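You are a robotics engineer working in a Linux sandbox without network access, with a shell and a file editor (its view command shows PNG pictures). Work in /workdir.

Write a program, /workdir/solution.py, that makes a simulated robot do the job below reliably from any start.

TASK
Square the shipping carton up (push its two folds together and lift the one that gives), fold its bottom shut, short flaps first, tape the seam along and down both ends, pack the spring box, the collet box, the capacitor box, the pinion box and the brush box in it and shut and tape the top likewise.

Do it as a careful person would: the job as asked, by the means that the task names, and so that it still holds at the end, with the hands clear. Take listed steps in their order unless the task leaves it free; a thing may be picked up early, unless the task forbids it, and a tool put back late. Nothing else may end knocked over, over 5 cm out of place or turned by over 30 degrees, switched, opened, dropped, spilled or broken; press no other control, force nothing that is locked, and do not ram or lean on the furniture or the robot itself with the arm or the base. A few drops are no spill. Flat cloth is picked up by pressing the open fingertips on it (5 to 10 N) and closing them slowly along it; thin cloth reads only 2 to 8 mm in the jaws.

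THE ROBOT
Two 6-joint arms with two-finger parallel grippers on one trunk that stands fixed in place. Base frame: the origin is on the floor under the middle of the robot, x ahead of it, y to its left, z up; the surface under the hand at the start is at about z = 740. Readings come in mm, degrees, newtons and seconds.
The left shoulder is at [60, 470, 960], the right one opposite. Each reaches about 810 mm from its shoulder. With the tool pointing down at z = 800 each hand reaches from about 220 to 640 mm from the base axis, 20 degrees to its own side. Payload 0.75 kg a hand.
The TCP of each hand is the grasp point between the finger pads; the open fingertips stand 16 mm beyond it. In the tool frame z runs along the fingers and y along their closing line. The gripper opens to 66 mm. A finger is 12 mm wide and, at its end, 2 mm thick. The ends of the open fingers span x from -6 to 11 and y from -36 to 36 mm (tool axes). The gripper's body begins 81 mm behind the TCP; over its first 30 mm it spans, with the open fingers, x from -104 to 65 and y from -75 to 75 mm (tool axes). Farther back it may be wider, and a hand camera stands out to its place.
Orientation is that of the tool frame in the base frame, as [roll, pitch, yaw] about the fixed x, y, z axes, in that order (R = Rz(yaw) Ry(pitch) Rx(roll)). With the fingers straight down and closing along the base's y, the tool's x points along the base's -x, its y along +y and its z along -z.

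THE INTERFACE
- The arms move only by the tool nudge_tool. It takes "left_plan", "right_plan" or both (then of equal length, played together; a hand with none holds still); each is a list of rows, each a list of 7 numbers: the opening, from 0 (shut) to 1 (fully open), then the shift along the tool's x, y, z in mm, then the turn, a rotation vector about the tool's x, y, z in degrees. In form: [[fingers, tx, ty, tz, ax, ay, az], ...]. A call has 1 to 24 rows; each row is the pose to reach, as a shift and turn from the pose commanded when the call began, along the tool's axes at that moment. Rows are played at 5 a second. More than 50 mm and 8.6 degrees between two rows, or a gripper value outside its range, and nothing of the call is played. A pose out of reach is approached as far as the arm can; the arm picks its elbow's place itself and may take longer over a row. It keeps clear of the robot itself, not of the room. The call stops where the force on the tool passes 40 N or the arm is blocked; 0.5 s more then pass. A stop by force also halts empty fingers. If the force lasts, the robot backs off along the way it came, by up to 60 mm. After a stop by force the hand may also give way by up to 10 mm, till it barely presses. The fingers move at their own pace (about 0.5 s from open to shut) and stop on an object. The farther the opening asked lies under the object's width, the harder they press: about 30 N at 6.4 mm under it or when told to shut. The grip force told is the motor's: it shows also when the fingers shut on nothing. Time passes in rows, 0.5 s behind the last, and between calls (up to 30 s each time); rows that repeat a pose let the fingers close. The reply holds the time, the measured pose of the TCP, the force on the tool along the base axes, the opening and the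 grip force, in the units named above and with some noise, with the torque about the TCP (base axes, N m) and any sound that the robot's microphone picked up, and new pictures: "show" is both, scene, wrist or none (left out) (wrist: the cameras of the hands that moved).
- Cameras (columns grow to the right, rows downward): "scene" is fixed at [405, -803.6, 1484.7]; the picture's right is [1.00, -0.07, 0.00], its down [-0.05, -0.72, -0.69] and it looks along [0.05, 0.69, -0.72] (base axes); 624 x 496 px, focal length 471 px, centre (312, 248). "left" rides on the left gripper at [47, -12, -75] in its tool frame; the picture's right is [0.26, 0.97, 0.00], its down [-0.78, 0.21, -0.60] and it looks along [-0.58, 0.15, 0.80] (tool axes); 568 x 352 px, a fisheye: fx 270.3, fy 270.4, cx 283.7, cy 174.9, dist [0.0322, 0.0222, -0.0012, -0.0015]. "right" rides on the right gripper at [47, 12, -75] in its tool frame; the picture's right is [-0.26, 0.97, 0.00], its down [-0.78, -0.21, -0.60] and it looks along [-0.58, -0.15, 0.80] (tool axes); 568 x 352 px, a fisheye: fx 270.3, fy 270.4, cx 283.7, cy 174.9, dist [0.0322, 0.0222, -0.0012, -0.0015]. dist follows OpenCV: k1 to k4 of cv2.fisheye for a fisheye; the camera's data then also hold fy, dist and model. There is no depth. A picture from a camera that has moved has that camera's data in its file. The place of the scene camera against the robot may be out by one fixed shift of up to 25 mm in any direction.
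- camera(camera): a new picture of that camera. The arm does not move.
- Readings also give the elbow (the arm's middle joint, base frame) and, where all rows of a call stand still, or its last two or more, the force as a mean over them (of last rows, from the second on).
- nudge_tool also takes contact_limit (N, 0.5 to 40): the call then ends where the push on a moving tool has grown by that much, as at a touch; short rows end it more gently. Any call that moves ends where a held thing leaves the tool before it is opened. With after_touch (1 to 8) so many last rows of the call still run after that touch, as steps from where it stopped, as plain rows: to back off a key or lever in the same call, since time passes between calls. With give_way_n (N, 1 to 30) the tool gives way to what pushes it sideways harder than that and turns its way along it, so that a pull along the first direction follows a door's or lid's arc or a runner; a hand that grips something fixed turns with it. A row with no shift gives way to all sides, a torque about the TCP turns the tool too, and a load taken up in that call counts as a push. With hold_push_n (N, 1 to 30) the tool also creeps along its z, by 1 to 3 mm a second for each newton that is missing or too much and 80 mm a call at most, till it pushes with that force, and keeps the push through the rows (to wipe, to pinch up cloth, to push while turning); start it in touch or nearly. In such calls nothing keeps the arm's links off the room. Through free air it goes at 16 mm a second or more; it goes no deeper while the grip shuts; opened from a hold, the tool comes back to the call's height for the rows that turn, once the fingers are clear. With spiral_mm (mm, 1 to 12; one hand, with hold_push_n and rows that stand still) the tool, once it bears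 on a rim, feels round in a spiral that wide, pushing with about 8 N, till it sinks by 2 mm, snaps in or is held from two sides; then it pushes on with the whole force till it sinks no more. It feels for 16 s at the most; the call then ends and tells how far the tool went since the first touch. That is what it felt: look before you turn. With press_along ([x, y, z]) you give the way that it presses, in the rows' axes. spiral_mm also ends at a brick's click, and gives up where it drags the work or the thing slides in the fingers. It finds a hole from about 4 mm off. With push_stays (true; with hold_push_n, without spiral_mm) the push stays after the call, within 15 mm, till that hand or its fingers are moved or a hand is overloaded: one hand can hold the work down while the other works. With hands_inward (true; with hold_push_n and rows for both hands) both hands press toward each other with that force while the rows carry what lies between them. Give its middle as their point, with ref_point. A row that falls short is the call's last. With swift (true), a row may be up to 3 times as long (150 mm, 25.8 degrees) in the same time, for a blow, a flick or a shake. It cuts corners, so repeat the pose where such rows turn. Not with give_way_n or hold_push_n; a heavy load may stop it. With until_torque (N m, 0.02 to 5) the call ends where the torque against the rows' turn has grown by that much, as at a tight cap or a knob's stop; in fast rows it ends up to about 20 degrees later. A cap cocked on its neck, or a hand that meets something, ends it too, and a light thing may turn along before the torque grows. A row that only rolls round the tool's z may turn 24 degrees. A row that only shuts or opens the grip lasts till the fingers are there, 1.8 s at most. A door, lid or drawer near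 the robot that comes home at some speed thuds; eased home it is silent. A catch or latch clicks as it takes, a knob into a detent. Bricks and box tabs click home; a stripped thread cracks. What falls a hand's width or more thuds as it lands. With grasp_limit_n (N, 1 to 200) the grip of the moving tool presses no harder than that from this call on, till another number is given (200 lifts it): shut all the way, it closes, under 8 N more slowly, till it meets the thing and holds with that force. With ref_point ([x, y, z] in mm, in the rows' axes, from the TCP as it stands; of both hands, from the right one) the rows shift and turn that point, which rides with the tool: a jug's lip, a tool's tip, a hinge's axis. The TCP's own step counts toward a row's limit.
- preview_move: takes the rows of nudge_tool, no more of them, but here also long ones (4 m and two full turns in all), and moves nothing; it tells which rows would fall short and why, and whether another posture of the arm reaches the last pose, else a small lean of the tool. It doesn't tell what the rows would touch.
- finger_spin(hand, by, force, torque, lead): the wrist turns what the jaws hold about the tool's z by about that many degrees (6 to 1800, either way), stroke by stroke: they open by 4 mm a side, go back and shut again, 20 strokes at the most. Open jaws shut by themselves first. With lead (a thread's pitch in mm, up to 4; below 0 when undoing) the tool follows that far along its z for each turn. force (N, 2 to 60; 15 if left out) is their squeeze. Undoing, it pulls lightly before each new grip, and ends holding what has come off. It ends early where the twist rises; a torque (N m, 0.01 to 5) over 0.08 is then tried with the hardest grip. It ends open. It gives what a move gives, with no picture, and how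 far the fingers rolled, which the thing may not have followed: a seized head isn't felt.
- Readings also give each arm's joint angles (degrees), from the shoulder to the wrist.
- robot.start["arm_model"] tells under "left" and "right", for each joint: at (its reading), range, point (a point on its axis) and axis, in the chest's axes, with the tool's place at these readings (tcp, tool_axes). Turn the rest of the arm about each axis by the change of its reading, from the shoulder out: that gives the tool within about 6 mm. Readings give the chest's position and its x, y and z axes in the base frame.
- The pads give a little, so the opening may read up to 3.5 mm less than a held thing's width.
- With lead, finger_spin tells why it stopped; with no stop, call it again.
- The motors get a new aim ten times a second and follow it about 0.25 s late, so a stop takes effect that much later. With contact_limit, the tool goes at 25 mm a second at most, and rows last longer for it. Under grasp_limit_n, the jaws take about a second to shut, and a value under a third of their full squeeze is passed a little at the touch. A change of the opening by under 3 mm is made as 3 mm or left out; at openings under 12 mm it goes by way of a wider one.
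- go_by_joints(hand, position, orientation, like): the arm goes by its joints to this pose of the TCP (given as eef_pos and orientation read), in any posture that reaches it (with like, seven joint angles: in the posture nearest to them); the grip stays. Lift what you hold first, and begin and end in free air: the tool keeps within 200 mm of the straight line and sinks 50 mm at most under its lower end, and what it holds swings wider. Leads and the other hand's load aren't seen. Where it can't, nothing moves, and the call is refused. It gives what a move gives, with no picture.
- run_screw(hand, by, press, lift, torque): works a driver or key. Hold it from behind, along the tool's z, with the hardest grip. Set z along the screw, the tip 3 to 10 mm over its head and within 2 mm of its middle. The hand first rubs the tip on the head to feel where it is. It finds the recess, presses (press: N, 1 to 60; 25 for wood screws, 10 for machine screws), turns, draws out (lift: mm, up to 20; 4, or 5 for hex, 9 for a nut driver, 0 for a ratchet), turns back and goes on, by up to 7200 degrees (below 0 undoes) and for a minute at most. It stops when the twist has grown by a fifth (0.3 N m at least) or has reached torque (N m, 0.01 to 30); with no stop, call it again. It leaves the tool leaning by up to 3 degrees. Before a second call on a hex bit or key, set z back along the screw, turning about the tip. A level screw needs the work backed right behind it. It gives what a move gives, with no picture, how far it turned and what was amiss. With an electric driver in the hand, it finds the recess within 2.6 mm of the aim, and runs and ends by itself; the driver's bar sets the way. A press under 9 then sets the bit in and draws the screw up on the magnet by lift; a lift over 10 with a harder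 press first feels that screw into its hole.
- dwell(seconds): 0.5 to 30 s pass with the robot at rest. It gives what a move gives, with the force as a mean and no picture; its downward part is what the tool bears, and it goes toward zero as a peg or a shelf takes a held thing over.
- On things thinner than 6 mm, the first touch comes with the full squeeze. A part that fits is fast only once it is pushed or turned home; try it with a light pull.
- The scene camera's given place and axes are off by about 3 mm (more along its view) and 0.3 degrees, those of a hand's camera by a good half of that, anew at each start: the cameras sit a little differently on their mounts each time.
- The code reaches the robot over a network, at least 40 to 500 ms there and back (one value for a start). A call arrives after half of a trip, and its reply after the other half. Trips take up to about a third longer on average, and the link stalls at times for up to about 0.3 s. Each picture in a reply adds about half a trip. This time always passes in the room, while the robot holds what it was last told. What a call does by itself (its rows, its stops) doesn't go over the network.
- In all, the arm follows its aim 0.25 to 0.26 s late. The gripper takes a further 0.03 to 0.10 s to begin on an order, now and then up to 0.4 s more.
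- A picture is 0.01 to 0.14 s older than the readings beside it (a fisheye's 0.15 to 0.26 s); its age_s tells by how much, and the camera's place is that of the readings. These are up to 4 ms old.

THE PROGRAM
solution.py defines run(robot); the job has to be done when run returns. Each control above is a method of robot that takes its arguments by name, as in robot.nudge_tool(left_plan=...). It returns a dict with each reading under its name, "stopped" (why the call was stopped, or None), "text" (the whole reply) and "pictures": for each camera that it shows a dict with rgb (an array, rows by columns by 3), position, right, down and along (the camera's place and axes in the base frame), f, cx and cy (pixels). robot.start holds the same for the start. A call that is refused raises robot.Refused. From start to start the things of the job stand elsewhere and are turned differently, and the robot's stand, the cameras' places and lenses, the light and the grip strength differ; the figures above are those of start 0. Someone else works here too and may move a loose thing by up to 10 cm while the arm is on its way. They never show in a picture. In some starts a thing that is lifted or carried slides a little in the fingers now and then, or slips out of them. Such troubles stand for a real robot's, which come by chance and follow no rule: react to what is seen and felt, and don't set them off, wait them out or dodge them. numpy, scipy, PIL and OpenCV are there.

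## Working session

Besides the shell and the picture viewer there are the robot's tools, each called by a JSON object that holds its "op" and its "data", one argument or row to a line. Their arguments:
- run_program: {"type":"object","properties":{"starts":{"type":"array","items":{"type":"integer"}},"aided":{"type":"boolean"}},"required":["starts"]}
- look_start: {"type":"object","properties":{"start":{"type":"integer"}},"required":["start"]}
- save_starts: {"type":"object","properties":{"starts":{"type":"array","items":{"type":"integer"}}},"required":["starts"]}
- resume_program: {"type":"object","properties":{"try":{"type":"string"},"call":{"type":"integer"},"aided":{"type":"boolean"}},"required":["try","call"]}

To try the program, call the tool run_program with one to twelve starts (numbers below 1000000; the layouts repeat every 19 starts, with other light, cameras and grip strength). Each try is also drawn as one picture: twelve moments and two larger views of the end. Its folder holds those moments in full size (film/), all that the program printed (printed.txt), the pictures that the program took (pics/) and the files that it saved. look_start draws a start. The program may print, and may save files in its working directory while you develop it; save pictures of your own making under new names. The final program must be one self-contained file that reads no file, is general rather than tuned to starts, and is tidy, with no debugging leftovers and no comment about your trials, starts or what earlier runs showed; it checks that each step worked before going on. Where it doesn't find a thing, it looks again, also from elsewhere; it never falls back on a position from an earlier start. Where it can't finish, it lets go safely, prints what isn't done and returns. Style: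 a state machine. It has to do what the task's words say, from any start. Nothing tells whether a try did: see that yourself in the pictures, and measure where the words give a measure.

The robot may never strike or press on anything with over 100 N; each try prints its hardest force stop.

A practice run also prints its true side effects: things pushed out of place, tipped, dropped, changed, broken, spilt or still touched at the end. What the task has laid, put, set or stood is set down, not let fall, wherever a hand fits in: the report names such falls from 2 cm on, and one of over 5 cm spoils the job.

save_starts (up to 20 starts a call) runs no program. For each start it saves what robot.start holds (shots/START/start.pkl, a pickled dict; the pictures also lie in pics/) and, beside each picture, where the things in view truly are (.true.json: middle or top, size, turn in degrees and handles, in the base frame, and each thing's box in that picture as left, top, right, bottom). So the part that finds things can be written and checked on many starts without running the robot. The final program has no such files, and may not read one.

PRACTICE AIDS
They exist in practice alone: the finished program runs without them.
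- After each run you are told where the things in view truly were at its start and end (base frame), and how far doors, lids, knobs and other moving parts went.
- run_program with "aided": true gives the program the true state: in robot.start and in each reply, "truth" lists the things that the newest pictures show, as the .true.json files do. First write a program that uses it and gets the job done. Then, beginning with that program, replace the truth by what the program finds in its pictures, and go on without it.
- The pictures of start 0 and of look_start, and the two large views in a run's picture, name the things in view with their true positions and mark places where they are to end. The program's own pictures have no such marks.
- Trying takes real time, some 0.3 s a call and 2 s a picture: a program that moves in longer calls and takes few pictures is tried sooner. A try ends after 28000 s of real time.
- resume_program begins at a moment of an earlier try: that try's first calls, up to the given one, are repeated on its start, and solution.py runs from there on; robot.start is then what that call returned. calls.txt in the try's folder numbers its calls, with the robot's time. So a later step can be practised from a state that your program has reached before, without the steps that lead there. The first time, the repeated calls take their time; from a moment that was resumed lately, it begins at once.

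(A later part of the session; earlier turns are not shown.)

```bash
cd /workdir; sed -n '/ fold_short/,$p' runs/090_start0/log.txt | cut -c1-150 | head -32;  echo; sed -n '/ fold_short/,$p' runs/090_start12/log.txt | cut -c1-190 | head -64
```

```text
== #235 t=588 r=375 fold_short
   locate 0.87 d[1 1 0] y0 w1 b0/0/-1/-1  C[ 445 -152  864] y-47 t0 w85 b31/-2/30/-1 
#244 deep l[14  1 32]o0 r[11 -6 11]o0 C[ 457 -150  864] y-49 t0 w90 b144/5/110/-4
   carton 0.83 d[3 1 0] y-1 w1 b-0/2/2/-1  C[ 443 -154  864] y-51 t0 w87 b87/1/68/-2 
== #252 t=640 r=414 fold_short
   locate 0.82 d[1 1 0] y0 w0 b-1/-0/-1/-1  C[ 443 -154  864] y-51 t0 w87 b87/1/68/-2 
#261 deep l[ 6  3 11]o0 r[14 -1 26]o0 C[ 458 -150  863] y-51 t0 w87 b122/10/142/-7
   carton 0.83 d[2 0 0] y-1 w1 b-1/1/-1/-1  C[ 439 -141  864] y-53 t0 w87 b92/1/90/-2 
== #269 t=692 r=459 fold_long
#272 [(-50, 15), (25, 25)] l[1 0 8]o0 r[-1  0  1]o0 C[ 439 -141  864] y-53 t0 w87 b92/1/90/-2
   locate 0.88 d[1 0 0] y-1 w1 b-1/0/1/1  C[ 439 -141  864] y-53 t0 w87 b92/1/90/-2 
#278 (0, 30) l[23 16 -6]o0 r[-7  2  1]o0 C[ 443 -124  864] y-45 t0 w91 b87/17/85/20
#279 (45, 90) l[30 20 14]o0 r[-4 -2  1]o0 C[ 425 -148  863] y-41 t0 w92 b90/13/90/90
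   carton 0.83 d[2 2 0] y-1 w1 b-1/1/2/-6  C[ 416 -161  864] y-38 t0 w90 b88/5/87/53 
== #286 t=742 r=504 fold_long
#289 [(-50, 15), (25, 25)] l[-1 -1  9]o0 r[-1  0  2]o0 C[ 416 -161  864] y-38 t0 w90 b88/5/87/53
   locate 0.88 d[1 1 0] y-1 w1 b-1/1/1/-4  C[ 416 -161  864] y-38 t0 w90 b88/5/87/53 
#294 (0, 30) l[-16 -10  -9]o0 r[1 1 0]o0 C[ 383 -185  864] y-26 t0 w90 b88/5/87/53
#295 (45, 90) l[-8 -5 15]o0 r[-3 -1 -5]o0 C[ 372 -202  864] y-23 t0 w90 b89/4/89/72
   carton 0.96 d[2 0 0] y-0 w1 b-1/-0/0/1  C[ 373 -198  864] y-24 t0 w89 b87/4/88/53 
== #303 t=792 r=545 place
#307 [(32, -1), (40, -1)] l[2 0 5]o66 r[0 0 5]o66 C[ 373 -198  864] y-24 t0 w89 b87/4/88/53
   locate 0.89 d[2 3 0] y-1 w1 b-1/-1/1/-1  C[ 373 -198  864] y-24 t0 w89 b87/4/88/53 
#311 22 l[1 0 5]o66 r[1 0 4]o66 
#312 0 l[ 0 -1  8]o66 r[-2  6  1]o66 C[ 374 -195  864] y-23 t0 w89 b87/4/88/53
#313 0 l[-7 -7  8]o66 r[-2  4  0]o66 C[ 439 -160  864] y-41 t0 w88 b86/4/89/53
#314 25 l[-1 -1 -2]o66 r[-2  0 -1]o66 
   carton 0.89 d[2 1 0] y-1 w1 b-1/1/1/2  C[ 439 -160  864] y-41 t0 w88 b86/4/89/53 
== #320 t=830 r=575 fold_long
#324 [(-50, 15), (25, 25)] l[ 0  1 10]o0 r[0 0 0]o0 
   locate 0.92 d[1 1 0] y-1 w1 b-0/0/1/-3  C[ 439 -160  864] y-41 t0 w88 b86/4/89/53 
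#331 (0, 30) l[-17 -10 -19]o0 r[0 2 1]o0 C[ 401 -184  864] y-30 t0 w88 b86/5/88/53

== #234 t=606 r=350 fold_short
   locate 0.92 d[ 1 -1  0] y-1 w0 b2/0/-0/0  C[ 449 -141  864] y-43 t0 w87 b31/-1/31/0 
#243 deep l[5 2 0]o0 r[-3  7  3]o0 C[ 451 -136  864] y-43 t0 w87 b142/-3/142/-1
   carton 0.81 d[ 3 -2  0] y0 w-0 b-0/0/-2/-2  C[ 448 -140  864] y-44 t0 w88 b86/-3/86/-2 
== #251 t=659 r=388 fold_long
#255 [(-50, 15), (25, 25)] l[ 1  0 10]o0 r[-1  0  1]o0 C[ 448 -140  864] y-44 t0 w88 b86/-3/86/-2
   locate 0.85 d[ 2 -1  0] y-0 w0 b-0/-0/-2/1  C[ 448 -140  864] y-44 t0 w88 b86/-3/86/-2 
#261 (0, 30) l[21 16 -3]o0 r[-5  1  2]o0 C[ 448 -124  864] y-38 t0 w92 b86/20/86/18
#262 (45, 90) l[29 22 11]o0 r[-4 -2  3]o0 C[ 429 -150  864] y-36 t0 w92 b90/20/90/90
   carton 0.86 d[1 1 0] y-0 w0 b0/43/-2/0  C[ 419 -164  864] y-30 t0 w91 b88/8/87/53 
== #270 t=713 r=429 place
#274 [(40, -1), (40, -1)] l[-1 -1  8]o66 r[1 0 4]o66 C[ 419 -164  864] y-30 t0 w91 b88/8/87/53
   locate 0.78 d[1 1 0] y-1 w1 b0/50/-2/-0  C[ 419 -164  864] y-30 t0 w91 b88/8/87/53 
#278 22 l[ 0 -1  6]o66 r[1 0 3]o66 
#279 0 l[-2 -3  6]o66 r[-2  4  0]o66 C[ 419 -164  864] y-29 t0 w90 b87/8/87/52
#280 0 l[-6 -6  8]o66 r[-2  4  0]o66 C[ 439 -162  864] y-40 t0 w89 b87/8/88/52
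#281 25 l[ 1  1 -1]o66 r[ 0 -1  0]o66 
   carton 0.85 d[ 1 -1  0] y-0 w0 b1/61/-0/1  C[ 439 -162  864] y-40 t0 w89 b87/8/88/52 
== #287 t=750 r=456 take_gun
   refine gun 0.90 d[-2 -2  0] y-1 
#296 gripped l[-1  3  0]o66 r[0 0 0]o22 C[ 439 -162  864] y-41 t0 w89 b87/8/88/52
== #297 t=777 r=475 tape
   held_gun 0.69 hold[-50. -17. -12.] s44 roller error [ 6.9 12.8 -1.9] 
   locate 0.85 d[0 1 0] y-0 w2 b21/84/-4/0  C[ 439 -162  864] y-40 t0 w89 b87/8/88/52 
#310 held l[-22  -1 -21]o66 r[-2  2  7]o22 C[ 464 -117  864] y-46 t0 w90 b89/85/112/45 roller[171 -70  90] lean10 hold[-46 -16 -10] s46
#315 pressed l[-21   0 -21]o65 r[ 2 -2 -1]o23 C[ 464 -117  864] y-46 t0 w90 b89/86/112/45 roller[126 -44 -45] lean9 hold[-48 -17 -10] s47
#316 rolled l[-21   0 -21]o65 r[-1 -1 -3]o24 C[ 464 -117  864] y-46 t0 w90 b89/86/112/46 roller[126 -48 -18] lean10 hold[-49 -17  -9] s47
#323 pressed l[-22   1 -25]o65 r[ 5 -7 -4]o26 C[ 459 -119  864] y-48 t0 w91 b90/90/115/49 roller[130 -50 -51] lean14 hold[-53 -17 -10] s51
#324 rolled l[-24   1 -26]o65 r[ -1  -3 -12]o26 C[ 456 -120  865] y-49 t1 w91 b92/90/115/49 roller[129 -53 -32] lean14 hold[-52 -18 -10] s52
#333 pressed l[-26   0 -26]o65 r[ 2 -2 -7]o26 C[ 449 -123  864] y-52 t0 w91 b93/91/114/50 roller[137 -34 -53] lean19 hold[-59 -18 -12] s56
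#334 rolled l[-27   0 -26]o64 r[ -7   8 -10]o28 C[ 448 -124  864] y-53 t0 w91 b93/91/114/50 roller[134 -37 -26] lean22 hold[-59 -19 -13] s58
#342 pressed l[-28   0 -26]o64 r[ 0 -6  4]o25 C[ 446 -126  864] y-54 t0 w91 b93/91/114/50 roller[136 -62 -49] lean17 hold[-64 -18 -16] s56
#343 rolled l[-27   0 -26]o64 r[-12   8  -5]o26 C[ 447 -125  864] y-54 t0 w91 b93/91/114/50 roller[133 -78 -24] lean21 hold[-64 -19 -17] s60
#352 pressed l[-28  -1 -26]o64 r[ 3  0 -2]o26 C[ 444 -127  864] y-55 t0 w91 b94/91/114/50 roller[140 -39 -49] lean23 hold[-70 -19 -19] s64
#353 rolled l[-28   0 -26]o64 r[-10  14  -9]o28 C[ 443 -129  864] y-57 t0 w92 b93/91/114/49 roller[134 -41 -23] lean26 hold[-71 -19 -19] s65
#363 pressed l[-25   1 -26]o64 r[-5 -1  2]o28 C[ 442 -129  864] y-59 t0 w92 b94/91/113/49 roller[145 -86 -47] lean27 hold[-77 -20 -22] s63
#364 rolled l[-25   1 -25]o64 r[-13   9  -2]o29 C[ 438 -132  864] y-63 t0 w92 b93/91/112/49 roller[136 -82 -21] lean28 hold[-78 -20 -23] s64
tape: the tape does not take
== #369 t=920 r=604 put_gun
!! STOP 375 stopped in row 8 (right hand): the held thing left the tool; the commanded pose is now the measured one
put_gun: stopped in row 8 (right hand): the held thing left the tool; the commanded pose is now the measured one
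   carton 0.76 d[ 2 -1  0] y-1 w-1 b3/37/3/48  C[ 427 -100  864] y-67 t0 w90 b87/53/87/42 
== #383 t=960 r=633 seek
   find gun 0.64 at [ 724. -764.  769.] ? 4s
== #392 t=988 r=655 take_gun
take_gun: the right arm is too short
== #392 t=988 r=655 take_gun
take_gun: the right arm is too short
== #392 t=988 r=655 take_gun
take_gun: the right arm is too short
== #392 t=988 r=655 take_gun
take_gun: the right arm is too short
Giving up at 'take_gun': the bottom is not shut and taped; the spring box is not packed; the collet box is not packed; the capacitor box is not packed; the pinion box is not packed; the brus
end r=655 cpu=27
```

```bash
cd /workdir; sed -n '/ seek/,/ slide/p' runs/090_start5/log.txt | cut -c1-130 | grep -v "^   find \(gun\|cap\|pin\|bru\)" | head -40; grep -B3 -A3 "missed the brush" runs/090_start12/log.txt | cut -c1-130; sed -n '/ fold_short/,$p' runs/090_start5/log.txt | cut -c1-175 | sed 's/ l\[[^]]*\]o[0-9]* r/ r/' | head -110
```

```text
== #35 t=95 r=59 seek
   find spring none 
   find col 0.76 d[7 2 0] y2 
seek: a box is not in sight
== #43 t=111 r=73 seek
   find spring none 
seek: a box is not in sight
== #53 t=141 r=86 seek
   find spr 0.91 d[8 3 0] y-1 
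   free_places 1019 [ 255. -450.] [585. 345.] 
== #63 t=169 r=100 clear
   locate spr 0.91 d[7 1 0] y-2 
#70 ('picked', 'spring', (0, 0, 0)) l[-2  0 -1]o39 C[ 461 -183  747] y-48 t0 w2 b0/0/0/0
#76 ('down', 'spring') l[-2  3 -1]o39  box[-362    7 -258] y-40 t0
   locate spr 0.91 d[10  0  0] y-2 
== #82 t=212 r=122 clear
   locate pin 0.90 d[ 7 -6  0] y-1 
#90 ('picked', 'pinion', (0, -24, 0)) l[-1  0 -3]o49 C[ 461 -183  747] y-48 t0 w2 b-0/0/0/0
#98 ('down', 'pinion') l[ 2 -2  0]o49 C[ 460 -184  747] y-48 t0 w2 b0/0/0/0 box[-412   14 -307] y-42 t1
   locate pin 0.90 d[9 0 0] y-2 
== #104 t=263 r=148 clear
   locate cap 0.92 d[6 1 0] y-1 
#112 ('picked', 'capacitor', (0, 0, 0)) l[-3  0 -3]o44 C[ 461 -183  747] y-48 t0 w2 b0/0/0/0
#117 ('down', 'capacitor') l[-2  2 -2]o44  box[-301   12 -326] y-0 t0
   locate cap 0.92 d[ 8 -2  0] y-2 
== #123 t=304 r=169 clear
   locate bru 0.90 d[ 5 -2  0] y-2 
#131 ('picked', 'brush', (0, -12, 0)) l[-1  2 -1]o0 C[ 461 -183  747] y-48 t0 w2 b-0/0/0/0
clear: the fingers have missed the brush box
== #134 t=328 r=180 seek
== #143 t=349 r=191 slide
== #452 t=1167 r=779 seek
== #461 t=1190 r=796 take_gun
   refine gun 0.59 d[-5  0  0] y-0 
#469 gripped l[-1 -1  5]o66 r[ 1 -1  0]o22 
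== #470 t=1214 r=811 tape
   held_gun 0.69 hold[-51. -17.  -9.] s40 roller error [ 3.  -4.8  2.8] 
   locate 0.65 d[0 2 0] y-1 w1 b-1/51/-5/-0  C[ 441 -160  864] y-41 t0 w88 b86/4/89/51 
#485 held l[-19   1 -23]o65 r[-1  1  6]o22 C[ 469 -117  864] y-50 t1 w90 b89/86/113/46 roller[170 -38  85] lean9 hold[-46 -18 -10]
#491 pressed l[-19   1 -23]o65 r[ 2 -3 -2]o22 C[ 469 -117  864] y-50 t1 w90 b90/86/113/46 roller[127 -29 -46] lean13 hold[-48 -19 
== #80 t=199 r=108 clear
   locate bru 0.90 d[ 5 -4  0] y0 
#91 ('picked', 'brush', (2, 35, -12)) l[ 5 -1  7]o0 C[ 460 -346  747] y-82 t0 w2 b0/0/0/0
clear: the fingers have missed the brush box
== #94 t=228 r=121 seek
   find bru 0.95 d[ 3 -2  0] y1 
== #103 t=251 r=134 clear
== #267 t=680 r=419 fold_short
   locate 0.90 d[1 1 0] y-1 w1 b-1/0/-1/1  C[ 448 -143  864] y-47 t0 w87 b31/-2/31/0 
#276 deep r[-1  4  3]o0 C[ 452 -138  864] y-47 t0 w88 b142/-4/141/-1
   carton 0.92 d[3 3 0] y-1 w1 b-0/1/-0/-2  C[ 446 -136  864] y-48 t0 w89 b86/-4/86/-2 
== #284 t=733 r=461 fold_long
#287 [(-50, 15), (25, 25)] r[1 1 3]o0 C[ 446 -136  864] y-48 t0 w89 b86/-4/86/-2
   locate 0.96 d[1 2 0] y-1 w1 b-1/1/1/1  C[ 446 -136  864] y-48 t0 w89 b86/-4/86/-2 
#293 (0, 30) r[-7  2  2]o0 C[ 448 -118  864] y-40 t0 w92 b86/17/86/19
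#294 (45, 90) r[-4 -2 -5]o0 C[ 423 -152  863] y-36 t0 w92 b90/12/90/90
   carton 0.85 d[2 5 0] y-1 w1 b-1/1/2/-30  C[ 417 -157  864] y-33 t0 w90 b88/4/87/53 
== #301 t=784 r=503 fold_long
#304 [(-45, 15), (25, 25)] r[-1  0  1]o0 C[ 418 -157  864] y-33 t0 w90 b88/4/87/53
   locate 0.94 d[1 2 0] y-1 w2 b-1/0/1/-5  C[ 417 -157  864] y-33 t0 w90 b88/4/87/53 
#310 (0, 30) r[1 1 0]o0 C[ 390 -181  864] y-22 t0 w90 b87/4/87/53
#311 (45, 90) r[-3 -1 -4]o0 C[ 379 -201  864] y-18 t0 w90 b88/2/88/71
   carton 0.93 d[0 4 0] y-0 w0 b1/1/-0/0  C[ 379 -197  864] y-20 t0 w90 b87/2/87/53 
== #319 t=835 r=541 place
#323 [(32, -1), (40, -1)] r[-1  1  3]o66 C[ 379 -197  864] y-20 t0 w90 b87/2/87/53
   locate 0.90 d[-1  4  0] y-1 w2 b1/-1/-0/-1  C[ 379 -197  864] y-20 t0 w90 b87/2/87/53 
#327 22 r[ 1 -1  3]o66 
#328 0 r[-3  4  0]o66 C[ 378 -193  864] y-20 t0 w90 b87/2/87/53
#329 0 r[-2  6  0]o66 C[ 439 -161  864] y-41 t0 w88 b86/2/89/52
#330 25 r[-4  0 -1]o66 
   carton 0.94 d[1 4 0] y-1 w1 b-1/1/0/1  C[ 439 -161  864] y-41 t0 w88 b86/2/89/52 
== #336 t=875 r=571 fold_long
#340 [(-50, 15), (25, 25)] r[0 0 2]o0 
   locate 0.97 d[0 3 0] y-1 w1 b-0/1/1/-4  C[ 439 -161  864] y-41 t0 w88 b86/2/89/52 
#346 (0, 30) r[0 1 3]o0 C[ 402 -184  864] y-30 t0 w88 b86/4/89/52
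#347 (45, 90) r[-2  0 -5]o0 C[ 390 -202  864] y-27 t0 w88 b87/3/89/68
   carton 0.93 d[1 6 0] y-2 w2 b2/3/-3/2  C[ 394 -196  864] y-28 t0 w88 b87/3/89/53 
== #355 t=928 r=607 place
#359 [(40, -1), (40, -1)] r[1 0 4]o66 C[ 394 -196  864] y-28 t0 w88 b87/3/89/53
   locate 0.96 d[1 3 0] y-1 w2 b1/1/-0/-1  C[ 394 -196  864] y-28 t0 w88 b87/3/89/53 
#363 22 r[1 0 3]o66 
#364 0 r[-2  5  1]o66 C[ 393 -192  864] y-28 t0 w88 b87/3/89/53
#365 0 r[-3  4  0]o66 C[ 440 -161  864] y-42 t0 w88 b87/3/89/53
#366 25 r[-1  0  0]o66 C[ 440 -161  864] y-43 t0 w88 b87/3/89/53
   carton 0.94 d[2 3 0] y-1 w1 b-0/1/0/1  C[ 440 -161  864] y-43 t0 w88 b87/3/89/53 
== #372 t=964 r=634 fold_long
#376 [(-50, 15), (25, 25)] r[1 0 1]o0 
   locate 0.97 d[1 2 0] y-1 w1 b-0/1/1/-3  C[ 440 -161  864] y-43 t0 w88 b87/3/89/53 
#382 (0, 30) r[1 1 2]o0 C[ 402 -184  864] y-32 t0 w88 b86/4/88/53
#383 (45, 90) r[-3 -2 -5]o0 C[ 389 -201  864] y-28 t0 w88 b88/3/89/69
   carton 0.81 d[1 4 0] y-1 w1 b1/32/-2/1  C[ 393 -196  864] y-29 t0 w88 b87/3/89/53 
== #391 t=1018 r=672 place
#395 [(40, -1), (40, -1)] r[0 0 3]o66 C[ 393 -196  864] y-29 t0 w88 b87/3/89/53
   locate 0.91 d[1 2 0] y-1 w2 b0/11/0/-1  C[ 393 -196  864] y-29 t0 w88 b87/3/89/53 
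#399 22 r[2 0 3]o66 
#400 0 r[-2  3  0]o66 C[ 392 -194  864] y-29 t0 w88 b87/3/89/53
#401 0 r[-1  3  0]o66 C[ 441 -161  864] y-43 t0 w88 b87/3/89/53
#402 25 r[-2  1  0]o66 
   carton 0.94 d[2 3 0] y-1 w1 b-1/1/0/1  C[ 441 -161  864] y-43 t0 w88 b87/3/89/53 
== #408 t=1056 r=702 fold_long
#412 [(-50, 15), (25, 25)] r[0 0 1]o0 
   locate 0.97 d[1 3 0] y-1 w1 b-0/1/1/-3  C[ 441 -161  864] y-43 t0 w88 b87/3/89/53 
#419 (0, 30) r[1 1 1]o0 C[ 398 -169  864] y-40 t0 w90 b87/9/87/52
#420 (45, 90) r[-3 -4 -7]o0 C[ 368 -190  864] y-31 t0 w89 b87/4/88/56
   carton 0.81 d[2 3 0] y0 w1 b1/44/2/2  C[ 372 -185  864] y-32 t0 w89 b86/4/88/51 
== #428 t=1110 r=741 place
#432 [(32, -1), (40, -1)] r[ 0 -2  5]o66 C[ 372 -185  864] y-32 t0 w89 b86/4/88/51
   locate 0.79 d[2 3 0] y-1 w1 b0/54/2/0  C[ 372 -185  864] y-32 t0 w89 b86/4/88/51 
#436 22 r[ 1 -2  3]o66 
#437 0 r[-3  5  1]o66 C[ 372 -183  864] y-31 t0 w89 b86/4/88/51
#438 0 r[-1  6  4]o66 C[ 441 -160  864] y-41 t0 w88 b86/4/89/51
#439 25 r[-2  0 -1]o66 
   carton 0.82 d[2 2 0] y-1 w1 b0/53/1/1  C[ 441 -160  864] y-41 t0 w88 b86/4/89/51 
== #445 t=1149 r=770 take_gun
   refine gun 0.54 d[-9  0  0] y-0 
take_gun: the tape gun is not where it was
== #452 t=1167 r=779 seek
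   find gun 0.78 d[-4 -1  0] y-0 3s
== #461 t=1190 r=796 take_gun
   refine gun 0.59 d[-5  0  0] y-0 
#469 gripped r[ 1 -1  0]o22 
== #470 t=1214 r=811 tape
   held_gun 0.69 hold[-51. -17.  -9.] s40 roller error [ 3.  -4.8  2.8] 
   locate 0.65 d[0 2 0] y-1 w1 b-1/51/-5/-0  C[ 441 -160  864] y-41 t0 w88 b86/4/89/51 
#485 held r[-1  1  6]o22 C[ 469 -117  864] y-50 t1 w90 b89/86/113/46 roller[170 -38  85] lean9 hold[-46 -18 -10] s39
#491 pressed r[ 2 -3 -2]o22 C[ 469 -117  864] y-50 t1 w90 b90/86/113/46 roller[127 -29 -46] lean13 hold[-48 -19 -11] s39
#492 rolled r[ 1 -2 -4]o23 C[ 468 -117  865] y-51 t1 w90 b90/88/114/47 roller[128 -26 -21] lean13 hold[-48 -19 -11] s39
#498 pressed r[ 3 -7 -6]o23 C[ 465 -115  864] y-51 t0 w92 b90/90/116/50 roller[127 -36 -52] lean13 hold[-50 -19 -10] s41
#499 rolled r[ 0 -1 -9]o24 C[ 463 -116  865] y-51 t1 w92 b93/91/116/50 roller[127 -36 -29] lean14 hold[-51 -19 -11] s42
#503 pressed r[ 3 -4 -5]o23 C[ 464 -116  865] y-51 t1 w91 b93/91/116/50 roller[129 -33 -54] lean14 hold[-53 -18 -11] s45
#504 rolled r[ 0 -2 -9]o23 C[ 463 -116  865] y-52 t1 w92 b93/91/116/50 roller[129 -36 -30] lean15 hold[-54 -19 -12] s46
#510 pressed r[ 2 -6  0]o23  roller[128 -63 -51] lean14 hold[-57 -19 -12] s46
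#511 rolled r[-2 -2 -5]o23 C[ 462 -116  865] y-53 t1 w92 b93/91/116/50 roller[130 -65 -27] lean15 hold[-57 -19 -12] s47
#519 pressed r[ 3 -4 -4]o24 C[ 459 -118  864] y-54 t0 w92 b94/91/115/50 roller[136 -24 -52] lean18 hold[-59 -19 -11] s50
#520 rolled r[-3  3 -9]o25  roller[133 -28 -28] lean20 hold[-61 -19 -12] s51
#528 pressed r[ 0 -4  2]o24 C[ 455 -119  864] y-57 t0 w91 b94/91/114/50 roller[138 -84 -47] lean20 hold[-64 -19 -14] s54
#529 rolled r[-7  5  0]o24 C[ 455 -119  864] y-57 t0 w91 b95/91/114/50 roller[134 -92 -17] lean22 hold[-65 -19 -14] s56
tape: the tape does not take
== #534 t=1348 r=918 put_gun
#540 down r[ 6 -3  8]o22 C[ 435 -115  864] y-66 t0 w91 b88/54/88/46 roller[ 428   79 -147] lean56 hold[-72 -16 -12] s67
   locate gun 0.77 d[-12  -6   0] y-1 
   carton 0.88 d[3 1 0] y-1 w-1 b2/36/2/44  C[ 435 -115  864] y-66 t0 w91 b88/54/88/46 
== #551 t=1394 r=949 check_tape
   tape_is_whole True 
== #556 t=1404 r=958 swing
#558 [(48, -1), (40, -1)] r[ 0  0 -1]o66 
   locate 0.69 d[2 1 0] y-1 w1 b2/36/2/44  C[ 435 -115  864] y-66 t0 w91 b88/54/88/46 
#562 22 r[-1  1  1]o66 
#563 0 r[1 3 4]o66 C[ 435 -115  864] y-64 t0 w90 b87/53/87/46
#564 0 r[0 3 1]o66 C[ 440 -141  864] y-67 t0 w90 b88/53/87/46
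#565 25 r[-1  0 -1]o66 C[ 440 -141  864] y-66 t0 w90 b88/53/87/46
   carton 0.81 d[2 2 0] y-1 w2 b2/37/3/44  C[ 440 -141  864] y-66 t0 w90 b88/53/87/46 
== #571 t=1435 r=981 turn_over
#575 [(8, 0, -180), (8, 0, 0)] r[-1  1  4]o0 
   locate 0.50 d[-11   2   0] y6 w2 b2/37/3/44  C[ 440 -141  864] y-66 t0 w90 b88/53/87/46 
#583 squeezed r[-3  2 -5]o0 C[ 439 -140  864] y-67 t0 w90 b88/53/87/46
#584 (0,) r[-3  3 -7]o0 C[ 438 -139  905] y-66 t1 w90 b88/53/87/46
```

```bash
cd /workdir && wc -l src/*.py dev/*.py
```

```text
   132 src/10_geometry.py
   121 src/15_things.py
   350 src/20_arms.py
   438 src/30_vision.py
   910 src/40_job.py
    22 dev/an1.py
    18 dev/an10.py
    19 dev/an11.py
    15 dev/an2.py
    36 dev/an3.py
    10 dev/an4.py
    14 dev/an5.py
     9 dev/an6.py
    25 dev/an7.py
    18 dev/an8.py
    23 dev/an9.py
    14 dev/build.py
     8 dev/crop.py
    46 dev/dry.py
    91 dev/dry2.py
    16 dev/ed.py
    15 dev/exp.py
   152 dev/harness.py
     6 dev/heard.py
   296 dev/lib.py
    14 dev/mont.py
    15 dev/ortho.py
    56 dev/v.py
    46 dev/vis.py
  2935 total
```

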